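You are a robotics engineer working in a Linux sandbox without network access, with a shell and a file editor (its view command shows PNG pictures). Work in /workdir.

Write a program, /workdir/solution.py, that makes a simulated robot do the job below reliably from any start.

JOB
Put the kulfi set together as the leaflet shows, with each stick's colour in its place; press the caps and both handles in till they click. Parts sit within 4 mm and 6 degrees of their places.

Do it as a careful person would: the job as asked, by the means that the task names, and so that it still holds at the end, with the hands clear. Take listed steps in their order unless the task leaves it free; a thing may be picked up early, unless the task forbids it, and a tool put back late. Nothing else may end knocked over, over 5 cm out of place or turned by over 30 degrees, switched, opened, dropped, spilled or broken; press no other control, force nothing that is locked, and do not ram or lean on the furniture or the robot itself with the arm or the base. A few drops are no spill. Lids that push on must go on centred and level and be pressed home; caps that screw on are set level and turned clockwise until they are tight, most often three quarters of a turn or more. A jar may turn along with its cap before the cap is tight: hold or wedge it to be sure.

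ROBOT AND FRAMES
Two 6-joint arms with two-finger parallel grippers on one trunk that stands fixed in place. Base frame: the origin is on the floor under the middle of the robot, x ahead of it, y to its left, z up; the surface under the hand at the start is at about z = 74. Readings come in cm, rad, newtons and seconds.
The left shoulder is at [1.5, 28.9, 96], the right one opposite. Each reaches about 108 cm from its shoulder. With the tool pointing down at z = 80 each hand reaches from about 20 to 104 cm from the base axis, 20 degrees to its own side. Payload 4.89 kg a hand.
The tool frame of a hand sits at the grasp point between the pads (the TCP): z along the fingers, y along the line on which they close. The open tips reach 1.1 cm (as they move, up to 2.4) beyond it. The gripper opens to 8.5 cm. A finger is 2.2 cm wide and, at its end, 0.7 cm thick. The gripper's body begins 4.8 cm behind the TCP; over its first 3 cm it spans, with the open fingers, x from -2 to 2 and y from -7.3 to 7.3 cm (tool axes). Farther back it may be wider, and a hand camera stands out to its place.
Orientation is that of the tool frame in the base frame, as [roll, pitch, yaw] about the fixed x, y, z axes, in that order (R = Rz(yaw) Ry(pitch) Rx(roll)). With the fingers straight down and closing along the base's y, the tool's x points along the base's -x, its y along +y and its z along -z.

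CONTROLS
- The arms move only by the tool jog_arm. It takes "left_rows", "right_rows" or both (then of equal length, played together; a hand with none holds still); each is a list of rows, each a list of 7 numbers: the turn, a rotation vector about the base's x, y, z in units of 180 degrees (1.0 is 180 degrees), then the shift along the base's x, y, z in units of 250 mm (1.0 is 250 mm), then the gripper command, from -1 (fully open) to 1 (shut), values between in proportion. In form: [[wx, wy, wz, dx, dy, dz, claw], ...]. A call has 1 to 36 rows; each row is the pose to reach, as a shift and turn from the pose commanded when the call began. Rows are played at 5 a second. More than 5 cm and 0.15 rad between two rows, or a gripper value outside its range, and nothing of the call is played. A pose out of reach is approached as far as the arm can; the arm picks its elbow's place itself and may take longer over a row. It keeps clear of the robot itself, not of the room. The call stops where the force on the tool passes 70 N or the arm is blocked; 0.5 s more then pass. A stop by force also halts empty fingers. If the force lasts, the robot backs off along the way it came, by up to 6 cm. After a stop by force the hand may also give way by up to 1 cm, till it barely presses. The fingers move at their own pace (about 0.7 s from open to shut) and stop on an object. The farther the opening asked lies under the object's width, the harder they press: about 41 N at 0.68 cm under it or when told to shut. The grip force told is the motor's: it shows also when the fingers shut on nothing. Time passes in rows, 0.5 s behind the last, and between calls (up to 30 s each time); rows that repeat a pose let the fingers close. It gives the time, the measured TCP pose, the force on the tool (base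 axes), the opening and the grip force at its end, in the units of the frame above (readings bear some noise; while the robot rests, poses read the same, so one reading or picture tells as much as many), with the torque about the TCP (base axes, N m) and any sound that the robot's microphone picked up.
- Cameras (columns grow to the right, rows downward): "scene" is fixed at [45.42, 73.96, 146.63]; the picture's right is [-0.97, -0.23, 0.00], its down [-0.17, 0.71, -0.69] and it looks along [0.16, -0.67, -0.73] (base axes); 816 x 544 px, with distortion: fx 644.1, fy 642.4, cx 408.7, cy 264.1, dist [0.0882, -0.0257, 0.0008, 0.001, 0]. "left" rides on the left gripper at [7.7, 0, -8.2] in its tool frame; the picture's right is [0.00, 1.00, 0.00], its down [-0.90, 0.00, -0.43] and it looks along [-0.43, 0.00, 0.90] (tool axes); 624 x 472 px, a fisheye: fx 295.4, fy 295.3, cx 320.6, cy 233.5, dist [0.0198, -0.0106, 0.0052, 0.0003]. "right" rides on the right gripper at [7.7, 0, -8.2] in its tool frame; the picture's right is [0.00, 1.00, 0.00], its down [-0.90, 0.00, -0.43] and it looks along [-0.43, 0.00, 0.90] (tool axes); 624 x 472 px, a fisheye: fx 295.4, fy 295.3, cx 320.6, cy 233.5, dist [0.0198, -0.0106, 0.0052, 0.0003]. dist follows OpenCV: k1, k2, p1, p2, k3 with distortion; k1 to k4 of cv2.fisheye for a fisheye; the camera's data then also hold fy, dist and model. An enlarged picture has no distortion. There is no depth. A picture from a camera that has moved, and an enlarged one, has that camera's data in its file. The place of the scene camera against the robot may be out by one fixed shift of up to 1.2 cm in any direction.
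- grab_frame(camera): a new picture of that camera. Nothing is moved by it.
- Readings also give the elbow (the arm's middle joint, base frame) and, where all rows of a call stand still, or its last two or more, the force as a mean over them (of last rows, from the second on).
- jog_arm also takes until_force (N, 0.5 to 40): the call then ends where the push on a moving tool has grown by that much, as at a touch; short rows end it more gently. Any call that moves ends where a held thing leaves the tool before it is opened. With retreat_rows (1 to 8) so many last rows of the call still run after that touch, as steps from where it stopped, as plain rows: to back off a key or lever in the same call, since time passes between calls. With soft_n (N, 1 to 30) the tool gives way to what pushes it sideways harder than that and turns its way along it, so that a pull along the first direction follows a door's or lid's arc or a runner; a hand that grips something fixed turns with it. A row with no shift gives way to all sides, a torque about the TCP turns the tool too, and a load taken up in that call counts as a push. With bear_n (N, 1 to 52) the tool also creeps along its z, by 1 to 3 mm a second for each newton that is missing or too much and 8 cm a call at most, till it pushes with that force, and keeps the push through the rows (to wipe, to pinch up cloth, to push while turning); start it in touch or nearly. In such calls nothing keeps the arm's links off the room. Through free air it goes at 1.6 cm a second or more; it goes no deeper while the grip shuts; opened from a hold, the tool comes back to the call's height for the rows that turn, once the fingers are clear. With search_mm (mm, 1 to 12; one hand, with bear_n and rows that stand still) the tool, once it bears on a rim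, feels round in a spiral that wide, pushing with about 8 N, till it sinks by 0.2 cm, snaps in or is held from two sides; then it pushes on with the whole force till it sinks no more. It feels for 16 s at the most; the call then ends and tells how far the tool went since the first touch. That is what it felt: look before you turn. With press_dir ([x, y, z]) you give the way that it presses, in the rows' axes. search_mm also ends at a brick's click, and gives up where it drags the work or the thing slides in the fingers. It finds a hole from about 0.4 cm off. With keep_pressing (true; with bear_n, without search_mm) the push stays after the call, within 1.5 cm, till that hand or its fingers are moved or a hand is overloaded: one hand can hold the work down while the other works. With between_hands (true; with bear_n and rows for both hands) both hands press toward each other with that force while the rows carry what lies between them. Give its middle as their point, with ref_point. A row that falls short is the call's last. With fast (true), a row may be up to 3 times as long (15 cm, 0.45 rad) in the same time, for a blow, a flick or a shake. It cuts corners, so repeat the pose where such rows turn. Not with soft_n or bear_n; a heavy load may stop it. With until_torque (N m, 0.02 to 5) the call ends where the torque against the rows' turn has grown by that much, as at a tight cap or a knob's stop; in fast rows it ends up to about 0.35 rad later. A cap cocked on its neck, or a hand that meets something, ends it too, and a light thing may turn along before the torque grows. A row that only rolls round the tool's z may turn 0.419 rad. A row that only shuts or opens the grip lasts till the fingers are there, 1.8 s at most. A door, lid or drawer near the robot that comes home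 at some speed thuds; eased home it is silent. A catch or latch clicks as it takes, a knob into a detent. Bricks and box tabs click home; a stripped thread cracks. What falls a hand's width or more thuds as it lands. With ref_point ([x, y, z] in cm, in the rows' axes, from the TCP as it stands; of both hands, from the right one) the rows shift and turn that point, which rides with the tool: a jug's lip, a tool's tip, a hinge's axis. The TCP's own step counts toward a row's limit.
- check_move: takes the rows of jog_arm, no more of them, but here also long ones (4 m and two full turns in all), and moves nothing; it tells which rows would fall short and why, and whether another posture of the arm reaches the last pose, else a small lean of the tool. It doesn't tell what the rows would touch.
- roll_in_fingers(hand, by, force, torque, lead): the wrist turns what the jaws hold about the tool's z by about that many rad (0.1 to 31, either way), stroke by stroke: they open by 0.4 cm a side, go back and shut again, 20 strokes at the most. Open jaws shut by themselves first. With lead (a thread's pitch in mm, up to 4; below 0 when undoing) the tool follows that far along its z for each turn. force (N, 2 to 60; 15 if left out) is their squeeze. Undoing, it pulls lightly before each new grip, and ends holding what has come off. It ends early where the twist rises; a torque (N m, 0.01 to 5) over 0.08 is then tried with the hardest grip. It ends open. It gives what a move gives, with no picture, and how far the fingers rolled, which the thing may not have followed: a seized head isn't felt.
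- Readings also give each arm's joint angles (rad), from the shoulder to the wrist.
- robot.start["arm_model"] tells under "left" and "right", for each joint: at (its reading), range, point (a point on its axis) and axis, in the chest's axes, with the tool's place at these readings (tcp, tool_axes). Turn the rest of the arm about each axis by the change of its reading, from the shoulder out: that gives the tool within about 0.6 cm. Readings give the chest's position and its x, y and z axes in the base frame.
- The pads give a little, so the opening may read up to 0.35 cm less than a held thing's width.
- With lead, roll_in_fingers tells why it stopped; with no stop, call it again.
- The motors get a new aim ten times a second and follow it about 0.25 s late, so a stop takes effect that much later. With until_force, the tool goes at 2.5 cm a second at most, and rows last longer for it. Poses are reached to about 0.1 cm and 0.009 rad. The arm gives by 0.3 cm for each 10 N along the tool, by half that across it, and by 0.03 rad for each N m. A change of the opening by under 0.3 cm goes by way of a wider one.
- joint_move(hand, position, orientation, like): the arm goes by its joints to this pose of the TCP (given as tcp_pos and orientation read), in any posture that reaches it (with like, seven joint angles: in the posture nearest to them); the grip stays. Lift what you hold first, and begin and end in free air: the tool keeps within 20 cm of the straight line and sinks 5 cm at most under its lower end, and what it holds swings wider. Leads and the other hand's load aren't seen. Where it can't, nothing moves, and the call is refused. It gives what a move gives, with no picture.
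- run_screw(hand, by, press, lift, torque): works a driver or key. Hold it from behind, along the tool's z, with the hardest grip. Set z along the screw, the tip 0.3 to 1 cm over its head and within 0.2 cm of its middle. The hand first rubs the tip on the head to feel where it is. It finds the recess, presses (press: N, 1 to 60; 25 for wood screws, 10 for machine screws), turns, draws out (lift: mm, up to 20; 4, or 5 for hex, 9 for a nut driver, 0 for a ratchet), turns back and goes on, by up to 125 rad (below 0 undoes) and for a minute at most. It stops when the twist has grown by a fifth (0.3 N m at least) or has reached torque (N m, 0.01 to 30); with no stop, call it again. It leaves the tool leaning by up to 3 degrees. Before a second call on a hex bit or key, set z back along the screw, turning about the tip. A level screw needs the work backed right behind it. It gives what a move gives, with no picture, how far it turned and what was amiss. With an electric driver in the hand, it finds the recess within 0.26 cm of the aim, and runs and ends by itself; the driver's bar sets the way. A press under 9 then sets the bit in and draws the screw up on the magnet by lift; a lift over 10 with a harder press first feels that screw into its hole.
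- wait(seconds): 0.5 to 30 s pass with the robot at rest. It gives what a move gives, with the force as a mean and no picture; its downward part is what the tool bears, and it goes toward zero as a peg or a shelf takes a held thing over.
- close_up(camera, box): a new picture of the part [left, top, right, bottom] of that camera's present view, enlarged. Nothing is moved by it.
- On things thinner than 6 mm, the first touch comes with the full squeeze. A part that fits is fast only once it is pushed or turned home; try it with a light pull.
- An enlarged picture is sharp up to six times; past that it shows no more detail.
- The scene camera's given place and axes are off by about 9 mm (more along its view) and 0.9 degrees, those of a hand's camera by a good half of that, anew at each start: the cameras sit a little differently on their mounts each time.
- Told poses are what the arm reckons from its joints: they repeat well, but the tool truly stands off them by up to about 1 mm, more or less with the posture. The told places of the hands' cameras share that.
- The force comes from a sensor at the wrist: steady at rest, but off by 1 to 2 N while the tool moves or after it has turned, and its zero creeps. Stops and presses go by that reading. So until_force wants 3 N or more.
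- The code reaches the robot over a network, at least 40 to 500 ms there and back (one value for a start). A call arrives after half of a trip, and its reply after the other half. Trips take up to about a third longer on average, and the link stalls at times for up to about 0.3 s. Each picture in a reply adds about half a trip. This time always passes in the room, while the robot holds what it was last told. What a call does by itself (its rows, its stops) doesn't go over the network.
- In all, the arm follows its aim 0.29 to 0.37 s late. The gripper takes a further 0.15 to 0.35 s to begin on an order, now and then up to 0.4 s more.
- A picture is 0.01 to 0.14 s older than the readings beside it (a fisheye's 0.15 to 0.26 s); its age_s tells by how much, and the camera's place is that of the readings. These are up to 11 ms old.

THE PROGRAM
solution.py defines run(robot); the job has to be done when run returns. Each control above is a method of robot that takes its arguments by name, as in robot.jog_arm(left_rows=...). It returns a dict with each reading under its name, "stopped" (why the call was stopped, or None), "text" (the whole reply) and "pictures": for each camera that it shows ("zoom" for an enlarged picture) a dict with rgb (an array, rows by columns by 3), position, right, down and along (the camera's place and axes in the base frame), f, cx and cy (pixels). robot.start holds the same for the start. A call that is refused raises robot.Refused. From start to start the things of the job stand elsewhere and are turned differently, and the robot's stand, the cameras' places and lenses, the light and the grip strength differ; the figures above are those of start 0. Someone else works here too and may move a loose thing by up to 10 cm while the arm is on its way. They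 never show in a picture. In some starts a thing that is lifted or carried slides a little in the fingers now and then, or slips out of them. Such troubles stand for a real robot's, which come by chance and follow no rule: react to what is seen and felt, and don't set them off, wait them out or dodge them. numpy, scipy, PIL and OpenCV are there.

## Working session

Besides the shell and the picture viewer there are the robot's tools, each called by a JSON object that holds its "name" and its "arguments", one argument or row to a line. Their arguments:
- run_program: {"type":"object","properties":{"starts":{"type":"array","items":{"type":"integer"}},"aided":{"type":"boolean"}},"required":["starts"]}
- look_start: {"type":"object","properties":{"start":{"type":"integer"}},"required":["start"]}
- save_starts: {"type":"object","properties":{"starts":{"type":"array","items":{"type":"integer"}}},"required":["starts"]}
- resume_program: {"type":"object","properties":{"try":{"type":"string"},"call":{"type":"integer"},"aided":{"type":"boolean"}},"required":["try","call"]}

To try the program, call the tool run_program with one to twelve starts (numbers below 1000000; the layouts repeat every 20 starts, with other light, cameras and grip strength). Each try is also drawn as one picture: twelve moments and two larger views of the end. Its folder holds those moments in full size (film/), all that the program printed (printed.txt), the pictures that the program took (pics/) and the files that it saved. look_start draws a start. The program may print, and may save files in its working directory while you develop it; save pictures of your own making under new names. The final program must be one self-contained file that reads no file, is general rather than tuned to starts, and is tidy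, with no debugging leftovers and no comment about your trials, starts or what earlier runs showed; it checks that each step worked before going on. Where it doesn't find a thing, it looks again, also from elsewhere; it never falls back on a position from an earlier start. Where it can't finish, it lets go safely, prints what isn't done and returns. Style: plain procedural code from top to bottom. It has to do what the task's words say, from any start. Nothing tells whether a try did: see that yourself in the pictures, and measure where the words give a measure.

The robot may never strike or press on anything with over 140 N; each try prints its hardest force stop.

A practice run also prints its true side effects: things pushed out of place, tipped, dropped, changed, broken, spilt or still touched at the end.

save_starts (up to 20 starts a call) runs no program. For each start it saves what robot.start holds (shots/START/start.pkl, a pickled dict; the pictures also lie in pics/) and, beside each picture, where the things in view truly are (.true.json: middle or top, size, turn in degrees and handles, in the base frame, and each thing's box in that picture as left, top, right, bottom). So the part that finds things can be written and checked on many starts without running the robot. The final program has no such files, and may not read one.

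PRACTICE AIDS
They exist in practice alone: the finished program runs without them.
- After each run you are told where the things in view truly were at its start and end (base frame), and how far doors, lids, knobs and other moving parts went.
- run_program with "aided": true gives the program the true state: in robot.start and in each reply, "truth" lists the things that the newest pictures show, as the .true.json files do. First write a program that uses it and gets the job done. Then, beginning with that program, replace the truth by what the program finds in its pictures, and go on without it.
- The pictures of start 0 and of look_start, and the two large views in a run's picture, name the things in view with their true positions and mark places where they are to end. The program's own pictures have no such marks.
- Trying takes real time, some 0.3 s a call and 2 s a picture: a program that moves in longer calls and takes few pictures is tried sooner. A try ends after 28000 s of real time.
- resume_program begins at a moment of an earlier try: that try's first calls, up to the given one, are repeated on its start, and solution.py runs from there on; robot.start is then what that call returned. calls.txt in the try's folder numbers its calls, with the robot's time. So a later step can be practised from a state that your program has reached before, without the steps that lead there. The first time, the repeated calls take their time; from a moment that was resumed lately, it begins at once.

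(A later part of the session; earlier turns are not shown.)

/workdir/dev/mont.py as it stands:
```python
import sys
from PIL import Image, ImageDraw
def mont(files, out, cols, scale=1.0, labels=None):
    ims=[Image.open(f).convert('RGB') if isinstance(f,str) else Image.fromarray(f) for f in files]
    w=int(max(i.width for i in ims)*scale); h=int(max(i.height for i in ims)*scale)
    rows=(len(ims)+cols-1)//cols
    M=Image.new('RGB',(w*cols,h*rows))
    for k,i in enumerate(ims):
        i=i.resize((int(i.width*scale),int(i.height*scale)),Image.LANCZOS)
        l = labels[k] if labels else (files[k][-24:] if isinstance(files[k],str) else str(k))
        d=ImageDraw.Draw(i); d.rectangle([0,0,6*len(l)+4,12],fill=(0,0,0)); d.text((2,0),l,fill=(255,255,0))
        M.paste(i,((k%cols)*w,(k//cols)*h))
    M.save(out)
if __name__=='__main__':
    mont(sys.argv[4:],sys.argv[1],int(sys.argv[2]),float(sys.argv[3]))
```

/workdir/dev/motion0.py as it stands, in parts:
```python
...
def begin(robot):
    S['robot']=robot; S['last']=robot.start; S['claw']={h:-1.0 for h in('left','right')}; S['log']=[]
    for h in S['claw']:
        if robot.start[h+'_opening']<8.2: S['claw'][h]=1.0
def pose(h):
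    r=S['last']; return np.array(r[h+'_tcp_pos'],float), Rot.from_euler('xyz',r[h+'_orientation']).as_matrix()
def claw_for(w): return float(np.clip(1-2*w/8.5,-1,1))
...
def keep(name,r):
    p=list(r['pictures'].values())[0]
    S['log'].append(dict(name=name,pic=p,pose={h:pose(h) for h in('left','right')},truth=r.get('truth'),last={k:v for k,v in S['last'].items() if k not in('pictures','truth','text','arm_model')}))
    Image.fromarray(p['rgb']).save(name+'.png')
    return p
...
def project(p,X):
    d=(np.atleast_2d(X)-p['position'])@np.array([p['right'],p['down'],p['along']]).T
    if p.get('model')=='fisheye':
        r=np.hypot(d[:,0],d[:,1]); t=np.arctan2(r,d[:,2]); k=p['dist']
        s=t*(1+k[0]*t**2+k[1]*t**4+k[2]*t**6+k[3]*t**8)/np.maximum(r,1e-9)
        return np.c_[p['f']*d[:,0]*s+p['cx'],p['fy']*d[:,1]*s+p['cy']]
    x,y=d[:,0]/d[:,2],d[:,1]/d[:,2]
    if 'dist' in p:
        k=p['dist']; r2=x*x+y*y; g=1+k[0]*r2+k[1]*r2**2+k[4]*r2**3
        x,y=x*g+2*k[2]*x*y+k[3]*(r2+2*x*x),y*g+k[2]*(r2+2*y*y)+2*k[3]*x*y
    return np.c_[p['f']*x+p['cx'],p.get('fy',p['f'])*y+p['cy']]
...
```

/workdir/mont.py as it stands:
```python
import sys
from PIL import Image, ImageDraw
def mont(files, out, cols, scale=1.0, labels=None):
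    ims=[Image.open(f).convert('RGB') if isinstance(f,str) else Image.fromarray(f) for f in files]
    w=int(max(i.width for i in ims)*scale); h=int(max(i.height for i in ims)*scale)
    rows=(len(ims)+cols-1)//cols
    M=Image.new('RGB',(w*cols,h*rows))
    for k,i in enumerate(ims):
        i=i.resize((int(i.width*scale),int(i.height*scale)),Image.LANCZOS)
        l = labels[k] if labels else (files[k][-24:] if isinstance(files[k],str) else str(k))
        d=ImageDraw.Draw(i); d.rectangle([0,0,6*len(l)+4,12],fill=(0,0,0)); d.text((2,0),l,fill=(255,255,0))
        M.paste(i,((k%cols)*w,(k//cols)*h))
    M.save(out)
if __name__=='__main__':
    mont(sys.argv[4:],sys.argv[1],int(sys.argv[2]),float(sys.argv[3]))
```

View /workdir/v/a.jpg

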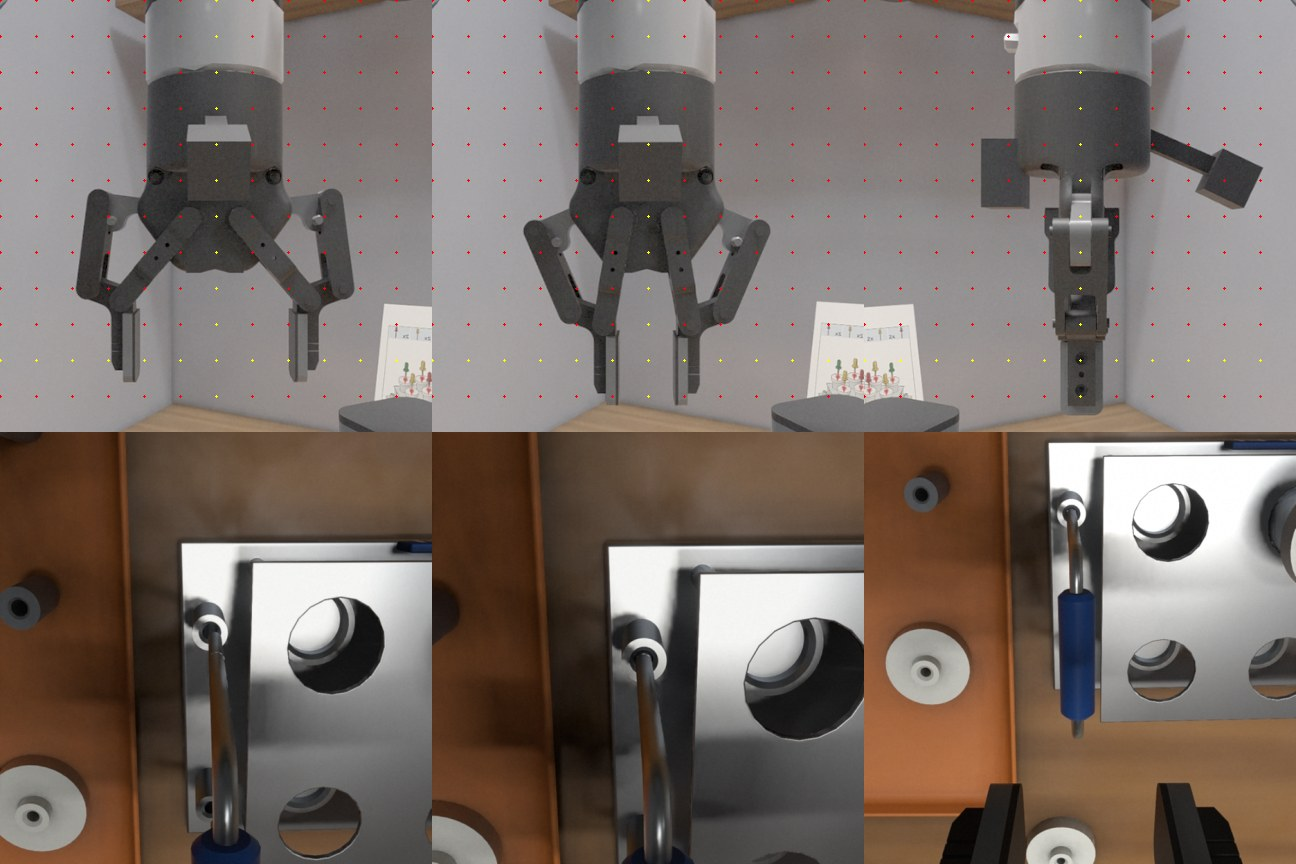

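```bash
cd /workdir; df -h . | tail -1; mkdir -p src; cat > src/a_base.py <<'E'
"""Puts the kulfi set together: moulds, caps, sticks and handles, in the leaflet's order.

Lengths are in cm and angles in rad. A pose is a pair (position, 3x3 matrix of axes).
"""
import cv2
import numpy as np
from scipy.ndimage import map_coordinates, maximum_filter
from scipy.spatial.transform import Rotation

X, Y, UP = np.eye(3)
DOWN = np.diag([-1.0, 1.0, -1.0])
OTHER = {"left": "right", "right": "left"}
SIDE = {"left": 1.0, "right": -1.0}
FULL_OPENING = 8.5

# The stand in its own frame: x along it, the label on its -y side, z from the table up.
HOLES = np.array([(x, y, 0.0) for y in (3.8, -3.8) for x in (-6.4, 0.0, 6.4)])
HOLE_RADIUS = 1.8
PLATE_HALF = (9.57, 6.77)
BASE_HALF = (12.2, 7.2)
PLATE_Z = 5.58
SEAT_Z = 0.8
SOCKET_X, SOCKET_Y, SOCKET_Z = 11.0, 4.0, 3.8

# The parts.
TRAY_FLOOR, TRAY_RIM = 0.4, 2.0
MOULD_LENGTH, MOULD_TIP_RADIUS, MOULD_RIM_RADIUS = 9.2, 1.07, 2.03
CAP_RADIUS, CAP_FACE, CAP_HEIGHT, CAP_BOSS_RADIUS, CAP_BORE_RADIUS = 2.45, 1.2, 2.0, 0.75, 0.28
STICK_LENGTH, STICK_SHAFT, STICK_TOP_RADIUS, STICK_FLANGE_RADIUS = 10.6, 7.0, 0.5, 1.1
STICK_GRIP_RADIUS, STICK_SHAFT_RADIUS = 0.68, 0.24
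HANDLE_HEIGHT, HANDLE_GRIP_HALF, HANDLE_GRIP_RADIUS, WIRE_RADIUS = 11.5, 2.6, 0.7, 0.25
RIM_Z = SEAT_Z + MOULD_LENGTH
CAP_Z = 9.2
BOSS_Z = CAP_Z + CAP_HEIGHT

S = {}


# ---------------------------------------------------------------- geometry

def rot(vector):
    return cv2.Rodrigues(np.asarray(vector, float))[0]


def rotvec(matrix):
    return Rotation.from_matrix(matrix).as_rotvec()


def unit(vector):
    vector = np.asarray(vector, float)
    return vector / np.maximum(np.linalg.norm(vector, axis=-1, keepdims=True), 1e-9)


def wrap(angle, period=2 * np.pi):
    return (angle + period / 2) % period - period / 2


def heading(angle):
    return np.array([np.cos(angle), np.sin(angle), 0.0])


def bearing(vector):
    return float(np.arctan2(vector[1], vector[0]))


def gap(a, b):
    """Distance between two points as seen from above."""
    return float(np.hypot(a[0] - b[0], a[1] - b[1]))


def at_height(point, z):
    return np.array([point[0], point[1], z], float)


def swing(a, b):
    """Rotation vector of the shortest turn from direction a to direction b."""
    axis = np.cross(a, b)
    return unit(axis) * np.arctan2(np.linalg.norm(axis), np.dot(a, b))


def frame(z, x):
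    z = unit(z)
    x = unit(x - z * np.dot(x, z))
    return np.column_stack([x, np.cross(z, x), z])


def down(yaw=0.0, lean=0.0):
    """Tool axes with the fingers down. At yaw 0 the camera is on the robot's side; lean points them away from it."""
    return rot(UP * yaw) @ rot(-Y * lean) @ DOWN


def swing_and_yaw(axes):
    tilt = swing(-UP, axes[:, 2])
    return tilt, bearing(-(rot(-tilt) @ axes)[:, 0])


# ---------------------------------------------------------------- arms

def pose(hand):
    reply = S["reply"]
    return (np.array(reply[hand + "_tcp_pos"], float),
            Rotation.from_euler("xyz", reply[hand + "_orientation"]).as_matrix())


def opening(hand):
    return S["reply"][hand + "_opening"]


def finger_reach(width):
    """How far the fingertips stand beyond the TCP at this opening."""
    return float(np.interp(width, [0.0, 3.0, 5.0, 6.5, 8.5], [2.42, 2.36, 2.12, 1.8, 1.1]))


def claw(hand):
    return float(np.clip(1 - 2 * S["width"][hand] / FULL_OPENING, -1, 1))


def jog(**arguments):
    reply = S["reply"] = S["robot"].jog_arm(**arguments)
    if "snap" in str(reply.get("heard")) or "click" in str(reply.get("heard")):
        S["clicks"] += 1
    return reply


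def path(start, waypoints, step, turn):
    """Poses along straight lines. Yaw is blended apart from tilt, so the wrist never rolls through its stop."""
    poses = []
    for goal in waypoints:
        (tilt0, yaw0), (tilt1, yaw1) = swing_and_yaw(start[1]), swing_and_yaw(goal[1])
        angle = np.hypot(np.linalg.norm(tilt1 - tilt0), yaw1 - yaw0) if tilt0 @ tilt0 + tilt1 @ tilt1 < 0.01 \
            else np.linalg.norm(tilt1 - tilt0) + abs(yaw1 - yaw0)
        count = max(1, int(np.ceil(max(np.linalg.norm(goal[0] - start[0]) / step, angle / turn))))
        for s in np.arange(1, count + 1) / count:
            poses.append((start[0] + (goal[0] - start[0]) * s,
                          rot(tilt0 + (tilt1 - tilt0) * s) @ down(yaw0 + (yaw1 - yaw0) * s)))
        start = goal
    return poses


def rows_from(hand, start, poses):
    return [[*map(float, rotvec(axes @ start[1].T) / np.pi), *map(float, (place - start[0]) / 25), claw(hand)]
            for place, axes in poses]


def move(ways, step=4.5, turn=0.14, **options):
    """Moves the hands together through their waypoints; returns why the move was stopped, or None."""
    starts = {hand: pose(hand) for hand in ways}
    paths = {hand: path(starts[hand], ways[hand], step, turn) for hand in ways}
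    count = max(map(len, paths.values())) + (0 if options else 1)
    for poses in paths.values():
        poses += [poses[-1]] * (count - len(poses))
    first = 0
    while first < count:
        last = first + 1
        while last < min(count, first + 36) and all(
                np.linalg.norm(rotvec(paths[hand][last][1] @ starts[hand][1].T)) < 2.8 for hand in ways):
            last += 1
        rows = {hand + "_rows": rows_from(hand, starts[hand], paths[hand][first:last]) for hand in ways}
        stopped = jog(**rows, **options)["stopped"]
        if stopped:
            return stopped
        starts = {hand: paths[hand][last - 1] for hand in ways}
        first = last
    return None


def go(hand, *waypoints, **options):
    return move({hand: waypoints}, **options)


def grip(hand, width):
    S["width"][hand] = width
    jog(**{hand + "_rows": [[0.0] * 6 + [claw(hand)]] * 2})


def in_reach(hand, goal):
    """Whether the arm gets to a near-upright tool pose with its elbow still bent and its wrist off the roll stop."""
    model = S["robot"].start["arm_model"][hand]
    point = np.array(model["point"]) + S["reply"]["chest position"]
    across = np.array(model["axis"][1])
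    links = np.diff(point[[1, 3, 4, 5, 6]], axis=0)
    upper, fore, _, wrist = np.linalg.norm(links - np.outer(links @ across, across), axis=1)
    offset = (point[5] - point[0]) @ across
    tool = np.linalg.norm(np.array(model["tcp"]) - model["point"][6]) + wrist
    centre = goal[0] - goal[1][:, 2] * tool - point[0]
    distance = np.hypot(centre[0], centre[1])
    if distance < 24:
        return False
    pan = bearing(centre) - np.arcsin(offset / distance)
    normal = heading(pan + np.pi / 2)
    last_link = unit(np.cross(goal[1][:, 2], normal))
    stretch = np.linalg.norm(centre - offset * normal - wrist * last_link)
    return stretch < upper + fore - 1.5 and abs(swing_and_yaw(goal[1])[1] - pan) < 2.85 \
        and abs(goal[1][:, 2] @ normal) < 0.9


# ---------------------------------------------------------------- cameras

def camera_axes(picture):
    return np.column_stack([picture["right"], picture["down"], picture["along"]])


def mounted(picture, mount):
    """The picture with its camera's pose corrected by a shift and a turn in the camera's own axes."""
    place, axes = picture["told"]
    return {**picture, "eye": place + axes @ mount[:3], "axes": axes @ rot(mount[3:])}


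def adopt(picture, hand):
    told = np.array(picture["position"], float), Rotation.from_matrix(camera_axes(picture)).as_matrix()
    tone = np.sqrt(picture["rgb"].astype(np.float32) + 8) * 16
    return mounted({**picture, "told": told, "hand": hand, "tool": pose(hand), "width": opening(hand),
                    "tone": cv2.GaussianBlur(tone, (0, 0), 0.8)}, S["mount"][hand])


def project(picture, points):
    local = (np.atleast_2d(points) - picture["eye"]) @ picture["axes"]
    if picture.get("model") == "fisheye":
        radius = np.maximum(np.hypot(local[:, 0], local[:, 1]), 1e-9)
        angle = np.arctan2(radius, local[:, 2])
        scale = angle * np.polyval([*picture["dist"][::-1], 1.0], angle ** 2) / radius
    else:
        scale = 1 / np.maximum(local[:, 2], 1e-3)
    return local[:, :2] * scale[:, None] * [picture["f"], picture.get("fy", picture["f"])] \
        + [picture["cx"], picture["cy"]]


def rays(picture, pixels):
    flat = (np.atleast_2d(pixels) - [picture["cx"], picture["cy"]]) / [picture["f"], picture.get("fy", picture["f"])]
    if picture.get("model") != "fisheye":
        return unit(np.column_stack([flat, np.ones(len(flat))])) @ picture["axes"].T
    angle = radius = np.linalg.norm(flat, axis=1)
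    for _ in range(6):
        angle = radius / np.polyval([*picture["dist"][::-1], 1.0], angle ** 2)
    return np.column_stack([unit(flat) * np.sin(angle)[:, None], np.cos(angle)]) @ picture["axes"].T


def on_level(picture, pixels, z):
    way = rays(picture, pixels)
    return picture["eye"] + way * ((z - picture["eye"][2]) / np.minimum(way[:, 2], -1e-3))[:, None]


def camera_at(hand, tool):
    """The hand's wide camera as it stands with the tool at this pose."""
    place, axes = S["camera"][hand]
    told = tool[0] + tool[1] @ place, tool[1] @ axes
    return mounted({**S["lens"][hand], "told": told}, S["mount"][hand])


def wide_view(hand):
    return adopt(S["robot"].grab_frame(camera=hand)["pictures"][hand], hand)


def close_view(hand, centre, radius):
    """An enlarged picture of the ball with this centre and radius."""
    camera = camera_at(hand, pose(hand))
    height, width = camera["rgb"].shape[:2]
    half = camera["f"] * np.arctan2(radius, np.linalg.norm(centre - camera["eye"]))
    half = np.clip(half, 40, height * 0.4)
    u, v = np.clip(project(camera, centre)[0], half + 1, [width - half - 1, height - half - 1])
    box = [int(u - half), int(v - half), int(u + half), int(v + half)]
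    return adopt(S["robot"].close_up(camera=hand, box=box)["pictures"]["zoom"], hand)


def viewpoint(hand, target, distance, axes):
    """The tool pose from which the hand's camera faces the target."""
    place, camera = S["camera"][hand]
    return target - axes @ (camera[:, 2] * distance + place), axes


def in_box(origin, points, low, high):
    """Which lines of sight from origin to the points pass through the box."""
    way = points - origin
    way = np.where(np.abs(way) < 1e-9, 1e-9, way)
    a, b = (np.array(low) - origin) / way, (np.array(high) - origin) / way
    enter, leave = np.minimum(a, b).max(axis=1), np.maximum(a, b).min(axis=1)
    return (enter < leave) & (enter < 1) & (leave > 0)


def visible(picture, points, margin=0.12):
    """Which points lie in the picture and are not hidden by the camera's own gripper."""
    height, width = picture["rgb"].shape[:2]
    pixels = project(picture, points)
    seen = np.all((pixels > 4) & (pixels < [width - 5, height - 5]), axis=1)
    seen &= unit(points - picture["eye"]) @ picture["axes"][:, 2] > 0.42
    place, axes = picture["tool"]
    eye, local = (picture["eye"] - place) @ axes, (points - place) @ axes
    local[:, 1] = np.abs(local[:, 1])
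    inner, tip = picture["width"] / 2, finger_reach(picture["width"])
    for low, high in (((-1.1, inner, tip - 4.0), (1.1, inner + 1.4, tip)),
                      ((-1.9, inner - 0.1, -9.0), (1.9, inner + 3.6, tip - 3.6)),
                      ((-2.0, -4.0, -9.0), (2.0, 7.5, -4.7))):
        seen &= ~in_box(eye * [1, 0, 1] + Y * eye[1] * np.sign(((points - place) @ axes)[:, 1:2]), local,
                        np.array(low) - margin, np.array(high) + margin)
    return seen


def sample(image, pixels):
    shape = pixels.shape[:-1]
    flat = pixels.reshape(-1, 2)
    return np.stack([map_coordinates(image[..., k], flat.T[::-1], order=1, mode="nearest", output=np.float32)
                     for k in range(image.shape[2])], axis=-1).reshape(*shape, -1)


def hsv(rgb):
    """Hue in degrees from -60 to 300, saturation and value from 0 to 1."""
    rgb = np.asarray(rgb, np.float32)
    out = cv2.cvtColor(rgb.reshape(1, -1, 3) / 255, cv2.COLOR_RGB2HSV).reshape(rgb.shape)
    return (out[..., 0] + 60) % 360 - 60, out[..., 1], out[..., 2]


def coloured(rgb, name):
    hue, saturation, value = hsv(rgb)
    low, high, vivid = {"red": (-25, 9, 0.42), "orange": (12, 30, 0.58), "yellow": (38, 68, 0.5),
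                        "green": (85, 165, 0.3), "blue": (200, 250, 0.42)}[name]
    return (hue > low) & (hue < high) & (saturation > vivid) & (value > 0.08)


def colour_at(picture, points):
    return sample(picture["rgb"], project(picture, points))


# ---------------------------------------------------------------- outlines and their fit
# An outline is an array of rows (point, tangent) in 3D.

def circle(centre, radius, count=32, axis=UP):
    axes = frame(axis, X if abs(axis[0]) < 0.8 else Y)
    angles = (np.arange(count) + 0.5) * 2 * np.pi / count
    cos, sin = np.cos(angles)[:, None], np.sin(angles)[:, None]
    return np.hstack([centre + radius * (cos * axes[:, 0] + sin * axes[:, 1]), cos * axes[:, 1] - sin * axes[:, 0]])


def segment(a, b, count=12):
    s = ((np.arange(count) + 0.5) / count)[:, None]
    return np.hstack([a + (b - a) * s, np.tile(unit(b - a), (count, 1))])


def rectangle(half, z, spacing=0.7):
    corners = [np.array([i * half[0], j * half[1], z]) for i, j in ((1, 1), (-1, 1), (-1, -1), (1, -1), (1, 1))]
    return np.vstack([segment(a, b, int(np.linalg.norm(b - a) / spacing)) for a, b in zip(corners, corners[1:])])


def flanks(eye, a, b, radius_a, radius_b, count=10):
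    """The two lines along which a rod or cone from a to b stands out against its background."""
    axis = unit(b - a)
    toward = eye - a - axis * np.dot(eye - a, axis)
    radius_at_eye = radius_a + (radius_b - radius_a) * np.dot(eye - a, axis) / np.linalg.norm(b - a)
    cos = np.clip(radius_at_eye / np.linalg.norm(toward), -1, 1)
    toward = unit(toward)
    sides = [cos * toward + sign * np.sqrt(1 - cos ** 2) * np.cross(axis, toward) for sign in (1, -1)]
    return np.vstack([segment(a + side * radius_a, b + side * radius_b, count) for side in sides])


def placed(outline, origin, axes):
    return np.hstack([outline[:, :3] @ axes.T + origin, outline[:, 3:] @ axes.T])


def behind_rod(eye, points, a, b, radius):
    """Which points an upright or leaning rod from a to b hides from the eye."""
    hidden = np.zeros(len(points), bool)
    distance = np.linalg.norm(points - eye, axis=1)
    way = (points - eye) / distance[:, None]
    axis = unit(b - a)
    along = way @ axis
    along = np.where(np.abs(along) < 1e-3, 1e-3, along)
    for s in np.linspace(0, 1, 2 + int(np.linalg.norm(b - a) / 0.5)):
        centre = a + (b - a) * s
        depth = np.dot(centre - eye, axis) / along
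        miss = np.linalg.norm(eye + way * depth[:, None] - centre, axis=1)
        hidden |= (miss < radius) & (depth > 0) & (depth < distance - 0.15)
    return hidden


def nearest_edges(picture, outline, reach):
    """For each outline point: the clearest edge within reach (cm) across it, its normal and how clear it is."""
    pixels = project(picture, outline[:, :3])
    along = unit(project(picture, outline[:, :3] + 0.01 * outline[:, 3:]) - pixels)
    across = along[:, ::-1] * [1, -1]
    scale = picture["f"] / np.median(np.linalg.norm(outline[:, :3] - picture["eye"], axis=1))
    span = max(1.5, reach * scale)
    steps = np.arange(-np.ceil(span) - 1, np.ceil(span) + 1.1, 0.5)
    line = pixels[:, None] + steps[None, :, None] * across[:, None]
    before, middle, after = (sample(picture["tone"], line + k * along[:, None]) for k in (-1.5, 0.0, 1.5))
    profile = (before + middle + after) / 3
    strength = np.linalg.norm(profile[:, 2:] - profile[:, :-2], axis=2)
    slant = np.linalg.norm(after - before, axis=2)[:, 1:-1] / 3
    steps = steps[1:-1]
    peak = (strength[:, 1:-1] >= strength[:, :-2]) & (strength[:, 1:-1] >= strength[:, 2:])
    merit = peak * (np.sqrt(strength) * np.exp(-0.5 * (steps / span) ** 2) * (strength > 2 * slant))[:, 1:-1]
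    row, best = np.arange(len(pixels)), merit.argmax(axis=1) + 1
    a, b, c = strength[row, best - 1], strength[row, best], strength[row, best + 1]
    offset = steps[best] + 0.25 * np.clip((a - c) / (a - 2 * b + c - 1e-6), -2, 2)
    clear = np.clip((b - 1.5) / 3, 0, 1) * (merit.max(axis=1) > 0)
    return pixels + offset[:, None] * across, across, clear, scale


def fit(scene, start, reaches, spread):
    """Fits parameters so that outlines fall on edges in pictures.

    scene(x) gives a list of (picture, outline) and scene(x, True) says which of their points can be seen.
    spread is how far each parameter is expected to lie from its start.
    Returns the parameters and, for each picture, the share of the points in sight that lie on an edge.
    """
    start, spread = np.array(start, float), np.array(spread, float)
    x = start.copy()
    free = np.flatnonzero(spread > 0)
    for reach in reaches:
        masks = scene(x, True)
        if min(mask.sum() for mask in masks) < 6:
            return x, [0.0] * len(masks)
        found = [nearest_edges(picture, outline[mask], reach) for (picture, outline), mask in zip(scene(x), masks)]

        def misses(values):
            return [((project(picture, outline[mask, :3]) - edge) * normal).sum(axis=1) / scale
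                    for (picture, outline), mask, (edge, normal, _, scale) in zip(scene(values), masks, found)]

        clear = np.concatenate([item[2] for item in found])
        miss = np.concatenate(misses(x))
        slope = np.column_stack([(np.concatenate(misses(x + 1e-3 * spread[k] * np.eye(len(x))[k])) - miss) / 1e-3
                                 for k in free])
        change = np.zeros(len(free))
        for width in np.maximum(reach * np.array([0.8, 0.5, 0.3, 0.2, 0.2]), 0.015):
            weight = clear / (1 + ((miss + slope @ change) / width) ** 2) / (3 * width) ** 2
            change = np.linalg.solve(slope.T @ (slope * weight[:, None]) + np.eye(len(free)),
                                     -slope.T @ (miss * weight) - (x - start)[free] / spread[free])
        x[free] += change * spread[free]
    return x, [float(np.mean(item[2] * (np.abs(miss) < max(0.05, 1.0 / item[3]))))
               for item, miss in zip(found, misses(x))]


def fit_one(picture, outline_of, start, reaches, spread, hidden=None):
    """fit() for one picture; hidden(x, points) tells which points other things cover."""
    def scene(x, masks=False):
        outline = outline_of(x)
        if not masks:
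            return [(picture, outline)]
        seen = visible(picture, outline[:, :3])
        return [seen if hidden is None else seen & ~hidden(x, outline[:, :3])]

    x, shares = fit(scene, start, reaches, spread)
    return x, shares[0]


def plan_view(picture, centre, half, pitch):
    """The picture redrawn on the level square round centre: its points, their pixels and which are in sight."""
    steps = np.arange(-round(half / pitch), round(half / pitch) + 1) * pitch
    points = centre + steps[None, :, None] * X + steps[:, None, None] * Y
    flat = points.reshape(-1, 3)
    pixels = project(picture, flat).reshape(len(steps), len(steps), 2).astype(np.float32)
    count = len(steps[::3])
    seen = visible(picture, points[::3, ::3].reshape(-1, 3), 0.25).reshape(count, count)
    return points, pixels, seen.repeat(3, axis=0).repeat(3, axis=1)[:len(steps), :len(steps)]


def edge_field(picture, centre, half, pitch):
    """Edge directions on a level square, as complex numbers of doubled angle and of size up to 1."""
    _, pixels, seen = plan_view(picture, centre, half, pitch)
    blur = 0.4 * pitch * picture["f"] / np.linalg.norm(centre - picture["eye"])
    tone = cv2.GaussianBlur(picture["tone"], (0, 0), blur) if blur > 0.6 else picture["tone"]
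    image = cv2.GaussianBlur(cv2.remap(tone, pixels, None, cv2.INTER_LINEAR), (0, 0), 0.7)
    slope = cv2.Sobel(image, cv2.CV_32F, 1, 0) / 8 + 1j * cv2.Sobel(image, cv2.CV_32F, 0, 1) / 8
    return seen * (slope ** 2).sum(axis=2) / ((np.abs(slope) ** 2).sum(axis=2) + 12)


def match(picture, outline, centre, half, pitch, yaws=(0.0,)):
    """Slides and turns an outline made of level curves over the square round centre.

    Returns the best agreement with the picture's edges at each place, the yaw that gives it and the places.
    """
    size = np.linalg.norm(outline[:, :2], axis=1).max() + 2 * pitch
    levels = np.round(outline[:, 2], 2)
    count, pad = round(half / pitch), round(size / pitch)
    side = cv2.getOptimalDFTSize(2 * (count + pad) + 1)
    spectra = {z: np.fft.fft2(edge_field(picture, centre + UP * z, (count + pad) * pitch, pitch), (side, side))
               for z in np.unique(levels)}
    best, best_yaw = np.full((2 * count + 1,) * 2, -1.0), np.zeros((2 * count + 1,) * 2)
    for yaw in yaws:
        turned = placed(outline, np.zeros(3), rot(UP * yaw))
        column, row = (np.round(turned[:, :2] / pitch).astype(int) + pad).T
        total = 0
        for z, spectrum in spectra.items():
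            template, here = np.zeros((side, side), np.complex64), levels == z
            np.add.at(template, (row[here], column[here]), -(turned[here, 3] + 1j * turned[here, 4]) ** 2)
            total = total + spectrum * np.conj(np.fft.fft2(template))
        score = np.fft.ifft2(total).real[:2 * count + 1, :2 * count + 1] / len(outline)
        best_yaw[score > best] = yaw
        best = np.maximum(best, score)
    steps = np.arange(-count, count + 1) * pitch
    return best, best_yaw, centre + steps[None, :, None] * X + steps[:, None, None] * Y


def peaks(score, least, apart, most=12):
    """Indices of the highest local maxima, best first."""
    rows, columns = np.nonzero((score == maximum_filter(score, 2 * int(apart) + 1)) & (score > least))
    return sorted(zip(rows, columns), key=lambda index: -score[index])[:most]
E
cat > src/b_stand.py <<'E'


# ---------------------------------------------------------------- the stand
# S["stand"] is (x, y, yaw); S["filled"] counts the parts at each hole: 0 none, 1 mould, 2 cap, 3 stick.

def stand_frame(stand=None):
    x, y, yaw = S["stand"] if stand is None else stand
    return np.array([x, y, S["table"]]), rot(UP * yaw)


def on_stand(point, z=0.0, stand=None):
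    origin, axes = stand_frame(stand)
    return origin + (np.asarray(point, float) + UP * z) @ axes.T


def stand_outline():
    parts = [rectangle(PLATE_HALF, PLATE_Z)]
    for hole, filled in zip(HOLES, S["filled"]):
        z, radius = ((PLATE_Z, HOLE_RADIUS), (RIM_Z, MOULD_RIM_RADIUS), (CAP_Z + CAP_FACE, CAP_RADIUS))[min(filled, 2)]
        parts.append(circle(hole + UP * z, radius, 28))
    return np.vstack(parts)


def hidden_by_set(eye, points, stand):
    """Which points the parts already on the stand, or the part in the hand, hide from the eye."""
    hidden = np.zeros(len(points), bool)
    for hole, filled in zip(HOLES, S["filled"]):
        rods = [(PLATE_Z, RIM_Z, MOULD_RIM_RADIUS), (CAP_Z, CAP_Z + CAP_FACE, CAP_RADIUS), (BOSS_Z, BOSS_Z + 3.6, 1.0)]
        for low, high, radius in rods[:filled]:
            hidden |= behind_rod(eye, points, on_stand(hole, low, stand), on_stand(hole, high, stand), radius + 0.05)
    return hidden


def hidden_by_load(picture, points):
    hidden = np.zeros(len(points), bool)
    place, axes = picture["tool"]
    for a, b, radius in S["load"][picture["hand"]]:
        hidden |= behind_rod(picture["eye"], points, place + axes @ a, place + axes @ b, radius + 0.2)
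    return hidden


def fit_stand(picture, stand, reaches, loose=0.0):
    """The stand's pose refined in one picture, with its height and the share of its outline that agrees."""
    outline = stand_outline()

    def outline_of(x):
        origin, axes = stand_frame(x[:3])
        return placed(outline, origin + UP * x[3], axes)

    def hidden(x, points):
        return hidden_by_set(picture["eye"], points, x[:3]) | hidden_by_load(picture, points)

    x, share = fit_one(picture, outline_of, [*stand, 0.0], reaches, [1.0, 1.0, 0.1, loose], hidden)
    return x[:3], x[3], share


def search_stand(picture, centre, half, yaws, loose=0.0):
    """The best place for the stand within the square round centre, as fit_stand() gives it."""
    score, yaw, places = match(picture, stand_outline(), at_height(centre, S["table"]), half, 0.3, yaws)
    fits = [fit_stand(picture, [*places[index][:2], yaw[index]], (0.5, 0.3, 0.2, 0.1), loose)
            for index in peaks(score, 0.6 * score.max(), 8, 3)]
    return max(fits, key=lambda item: item[2], default=(np.zeros(3), 0.0, 0.0))


def fit_mount(pictures, hand, stand):
    """How the camera sits on the hand, from pictures of the stand taken from several sides.

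    Returns the camera's correction, the stand's pose, its rise over the assumed table and each picture's agreement.
    """
    outline = stand_outline()
    marks = outline[::9, :3]
    spread = np.array([1.0] * 3 + [0.02] * 3 + [3.0, 3.0, 0.2, 1.0])
    targets = []
    for picture in pictures:
        seen, rise, _ = search_stand(picture, stand, 3.0, stand[2] + np.arange(-2, 3) * 0.03, 2.0)
        targets.append(project(picture, on_stand(marks, rise, seen)).ravel())

    def misses(x):
        return np.concatenate([project(mounted(picture, x[:6]), on_stand(marks, x[9], x[6:9])).ravel() - target
                               for picture, target in zip(pictures, targets)])

    start = np.array([*S["mount"][hand], *stand, 0.0])
    x = start.copy()
    for _ in range(4):
        miss = misses(x)
        slope = np.column_stack([(misses(x + 1e-3 * row) - miss) / 1e-3 for row in np.diag(spread)]) / 5
        x -= spread * np.linalg.solve(slope.T @ slope + np.eye(10), slope.T @ miss / 5 + (x - start) / spread)

    def scene(x, masks=False):
        origin, axes = stand_frame(x[6:9])
        views = [(mounted(picture, x[:6]), placed(outline, origin + UP * x[9], axes)) for picture in pictures]
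        return [visible(picture, curve[:, :3]) for picture, curve in views] if masks else views

    x, shares = fit(scene, x, (0.25, 0.15, 0.1, 0.1), spread)
    return x[:6], x[6:9], x[9], shares


def label_votes(picture):
    """Evidence from one picture that the label is on the stand's -y side (above 0) or on its +y side (below 0)."""
    origin, axes = stand_frame()
    eye = (picture["eye"] - origin) @ axes
    side = np.sign(eye[1])
    if abs(eye[1]) < BASE_HALF[1] + 0.12 * eye[2]:
        return 0.0
    patch = on_stand([(x, side * (BASE_HALF[1] - 0.1), z) for x in np.linspace(-2.6, 2.6, 27)
                      for z in np.linspace(0.6, 2.2, 9)])
    if visible(picture, patch).mean() < 0.7:
        return 0.0
    blue = coloured(colour_at(picture, patch), "blue").mean()
    return -side * float(np.interp(blue, [0.0, 0.04, 0.12], [-1.0, 0.0, 2.0]))
E
cat > dev/off.py <<'E'
import sys,pickle,json,glob,time,os
import numpy as np, cv2
from PIL import Image
sys.path.insert(0,'/workdir/dev'); import mont
np.set_printoptions(precision=3,suppress=True,linewidth=160)
for f in sorted(glob.glob('/workdir/src/[a-y]_*.py')): exec(compile(open(f).read(),f,'exec'))
class FakeRobot: pass
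def init(start):
    r=FakeRobot(); r.start=start
    S.clear(); S.update(robot=r,reply=start,mount={h:np.zeros(6) for h in OTHER},table=74.0,filled=[0]*6,load={h:[] for h in OTHER})
def shots(s):
    d=pickle.load(open(f'/workdir/shots/{s}/start.pkl','rb')); init(d)
    T={}
    for c in ['scene','left','right']:
        for t in json.load(open(f'/workdir/shots/{s}/pics/000_{c}.true.json'))['things']: T[(t['name'],tuple(t['centre']))]=t
    return d,list(T.values())
def draw(p,P,col=(0,255,0),img=None,r=1):
    im=(p['rgb'] if img is None else img).copy()
    if len(P):
        for u in project(p,np.array(P)[:,:3]):
            if np.all(abs(u)<5000): cv2.circle(im,(int(round(u[0])),int(round(u[1]))),r,col,-1)
    return im
def show(ims,cols,scale=1.0,labels=None,out='/workdir/v/a.jpg'): mont.mont(ims,out,cols,scale,labels)
E
sed -i 's/    M.save(out)/    M.save(out,quality=85)/' dev/mont.py mont.py
cat > dev/t1.py <<'E'
from off import *
for s in range(20):
    d,T=shots(s); p=adopt(d['pictures']['left'],'left'); t0=time.time()
    st,dz,sh=search_stand(p,np.array([65,0,0.]),27,np.arange(0,np.pi,0.05),2.0); t=[t for t in T if 'stand' in t['name']][0]
    print(s,st[:2]-t['centre'][:2],round(np.degrees(wrap(st[2]-np.radians(t['yaw']),np.pi)),1),round(dz,2),round(sh,2),round(time.time()-t0,1))
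L={l['name']:l for l in pickle.load(open('/workdir/runs/003_start0/log.pkl','rb'))}
d,T=shots(0)
def ad(l,h):
    S['reply']=l['last']; return adopt(l['pic'],h)
V=[ad(L[f'st{k}'],'right') for k in range(7)]
for idx in ([0,1,2,3,4,5,6],[0,2,3,4],[0,1,2,3,4]):
    t0=time.time(); print(fit_mount([V[k] for k in idx],'right',np.array([59.3,2.5,-1.55])),time.time()-t0)
E
cd dev; python3 t1.py
```

```text
/dev/vda        252G  1.6G   80G   2% /
0 [-0.107 -0.749] -0.5 0.56 0.85 0.2
1 [-0.642  0.242] -0.1 -0.48 0.74 0.3
2 [-0.659  0.081] -0.1 0.72 0.77 0.3
3 [ 0.392 -0.279] -0.3 -0.18 0.92 0.3
4 [0.432 0.092] 0.1 -0.25 0.78 0.2
5 [0.316 0.332] 0.1 -0.38 0.84 0.3
6 [-0.543  0.076] 0.1 -0.26 0.82 0.3
7 [-0.512 -0.471] -0.5 0.66 0.82 0.2
8 [-0.885 -0.728] -0.3 0.16 0.72 0.2
9 [-0.774 -0.319] 0.1 -1.11 0.79 0.2
10 [-0.673 -0.121] -0.8 0.89 0.65 0.2
11 [-1.138 -0.216] -1.0 0.63 0.8 0.2
12 [-0.055 -0.037] -0.0 0.26 0.81 0.3
13 [-0.47   0.421] -0.4 -0.67 0.86 0.2
14 [0.127 0.651] 1.1 -1.06 0.79 0.2
15 [ 0.326 -0.112] -0.7 -0.48 0.9 0.2
16 [0.115 0.61 ] -0.1 -0.2 0.59 0.2
17 [-0.309 -0.051] 0.2 -1.09 0.69 0.2
18 [ 0.129 -0.095] -0.2 0.38 0.84 0.2
19 [-0.465  0.395] 0.3 0.25 0.77 0.2
(array([-0.077, -0.621, -0.627, -0.001, -0.006,  0.004]), array([58.936,  2.792, -1.541]), np.float64(-0.11987575441048541), [0.9091618657112122, 0.9346153736114502, 0.8347684144973755, 0.9230769276618958, 0.9807692170143127, 0.9538461565971375, 0.892307698726654]) 0.33362269401550293
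(array([-0.124, -0.655, -0.61 , -0.002, -0.005,  0.004]), array([58.933,  2.791, -1.54 ]), np.float64(-0.13056262313965272), [0.9129576683044434, 0.8387309908866882, 0.9269230961799622, 0.9846153855323792]) 0.21738147735595703
(array([-0.142, -0.649, -0.619, -0.002, -0.004,  0.003]), array([58.935,  2.792, -1.54 ]), np.float64(-0.12466099878195078), [0.9129862785339355, 0.949999988079071, 0.8464605212211609, 0.9269230961799622, 0.9923076629638672]) 0.3292961120605469
```

```bash
cd /workdir; cat > dev/m4.py <<'E'
from off import *
from scipy.optimize import least_squares
L={l['name']:l for l in pickle.load(open('/workdir/runs/003_start0/log.pkl','rb'))}
d,T=shots(0); S['mount']['right']=np.array([-0.077, -0.621, -0.627, -0.001, -0.006,  0.004])
def ad(l,h):
    S['reply']=l['last']; return adopt(l['pic'],h)
a,b=ad(L['leaf'],'right'),ad(L['st2'],'right')
def tri(obs):
    r=least_squares(lambda X:np.concatenate([project(p,X)[0]-u for p,u in obs]),[80,0,80]); return r.x
A=[(874,1479),(906,1483),(937,1486),(871,1515),(902,1519),(933,1522)]; B=[(820,547),(860,547),(900,547),(818,598),(859,598),(900,598)]
D=np.array([tri([(a,np.array(u)-[624,1248]),(b,np.array(v)-[624,0])]) for u,v in zip(A,B)]); print(D)
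c=D.mean(0); ex=unit(D[0]+D[3]-D[2]-D[5]); ey=unit(D[3:].sum(0)-D[:3].sum(0)); n=np.cross(ex,ey); print(c,ex,ey,np.linalg.norm(D[0]-D[2])/2,np.linalg.norm(D[0]-D[3]))
for u in [(836,1438),(1171,1483),(808,1707),(1090,1719),(905,1463)]:
    w=rays(a,np.array(u)-[624,1248])[0]; P=a['eye']+w*((c-a['eye'])@n)/(w@n); print(P,(P-c)@ex,(P-c)@ey)
t0,t2,t1=ad(L['tr0'],'right'),ad(L['tr2'],'right'),ad(L['tr1'],'right')
for z in (75.5,76,76.5): print(z,on_level(t0,[(104,330),(568,330),(300,180)],z).round(2).tolist(),on_level(t2,[(300,42),(465,250),(270,453)],z).round(2).tolist())
ims=[]
for s in (0,3,7,11,16,19):
    d,T=shots(s); p=adopt(d['pictures']['right'],'right'); P,px,seen=plan_view(p,np.array([70,-40,74.]),50,0.25)
    im=cv2.remap(p['rgb'],px,None,cv2.INTER_LINEAR)
    for x in range(20,121,10):
        for y in range(-90,11,10): cv2.circle(im,(int((x-20)*4),int((y+90)*4)),1,(0,255,0) if x%50 and y%50 else (255,0,0),-1)
    ims.append(im[::-1])
show(ims,3)
E
cd dev; python3 m4.py
```

```text
[[87.747 -8.134 77.981]
 [87.712 -4.496 78.027]
 [87.507 -0.888 78.132]
 [89.77  -8.094 81.662]
 [89.988 -4.524 81.598]
 [89.903 -0.903 81.64 ]]
[88.771 -4.506 79.84 ] [ 0.007 -1.    -0.009] [ 0.528 -0.     0.849] 3.6253173147579996 4.20051318524756
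[ 85.526 -12.823  74.451] 8.34046529174435 -6.287933942885263
[85.329 28.603 74.999] -33.089088791071795 -5.934653525290161
[101.454 -12.921 100.046] 8.326001948503297 23.85797772300592
[101.063  19.866 100.101] -24.462503265409747 23.691709597220434
[86.457 -4.795 76.115] 0.30536473310375334 -4.385010738724441
75.5 [[53.48, -42.39, 75.5], [53.44, -11.73, 75.5], [43.57, -29.39, 75.5]] [[51.33, -42.49, 75.5], [43.56, -28.88, 75.5], [59.73, -12.78, 75.5]]
76 [[53.46, -42.21, 76.0], [53.42, -11.94, 76.0], [43.68, -29.37, 76.0]] [[51.3, -42.58, 76.0], [43.65, -29.18, 76.0], [59.56, -13.33, 76.0]]
76.5 [[53.45, -42.03, 76.5], [53.4, -12.15, 76.5], [43.78, -29.36, 76.5]] [[51.27, -42.67, 76.5], [43.74, -29.48, 76.5], [59.4, -13.88, 76.5]]
```

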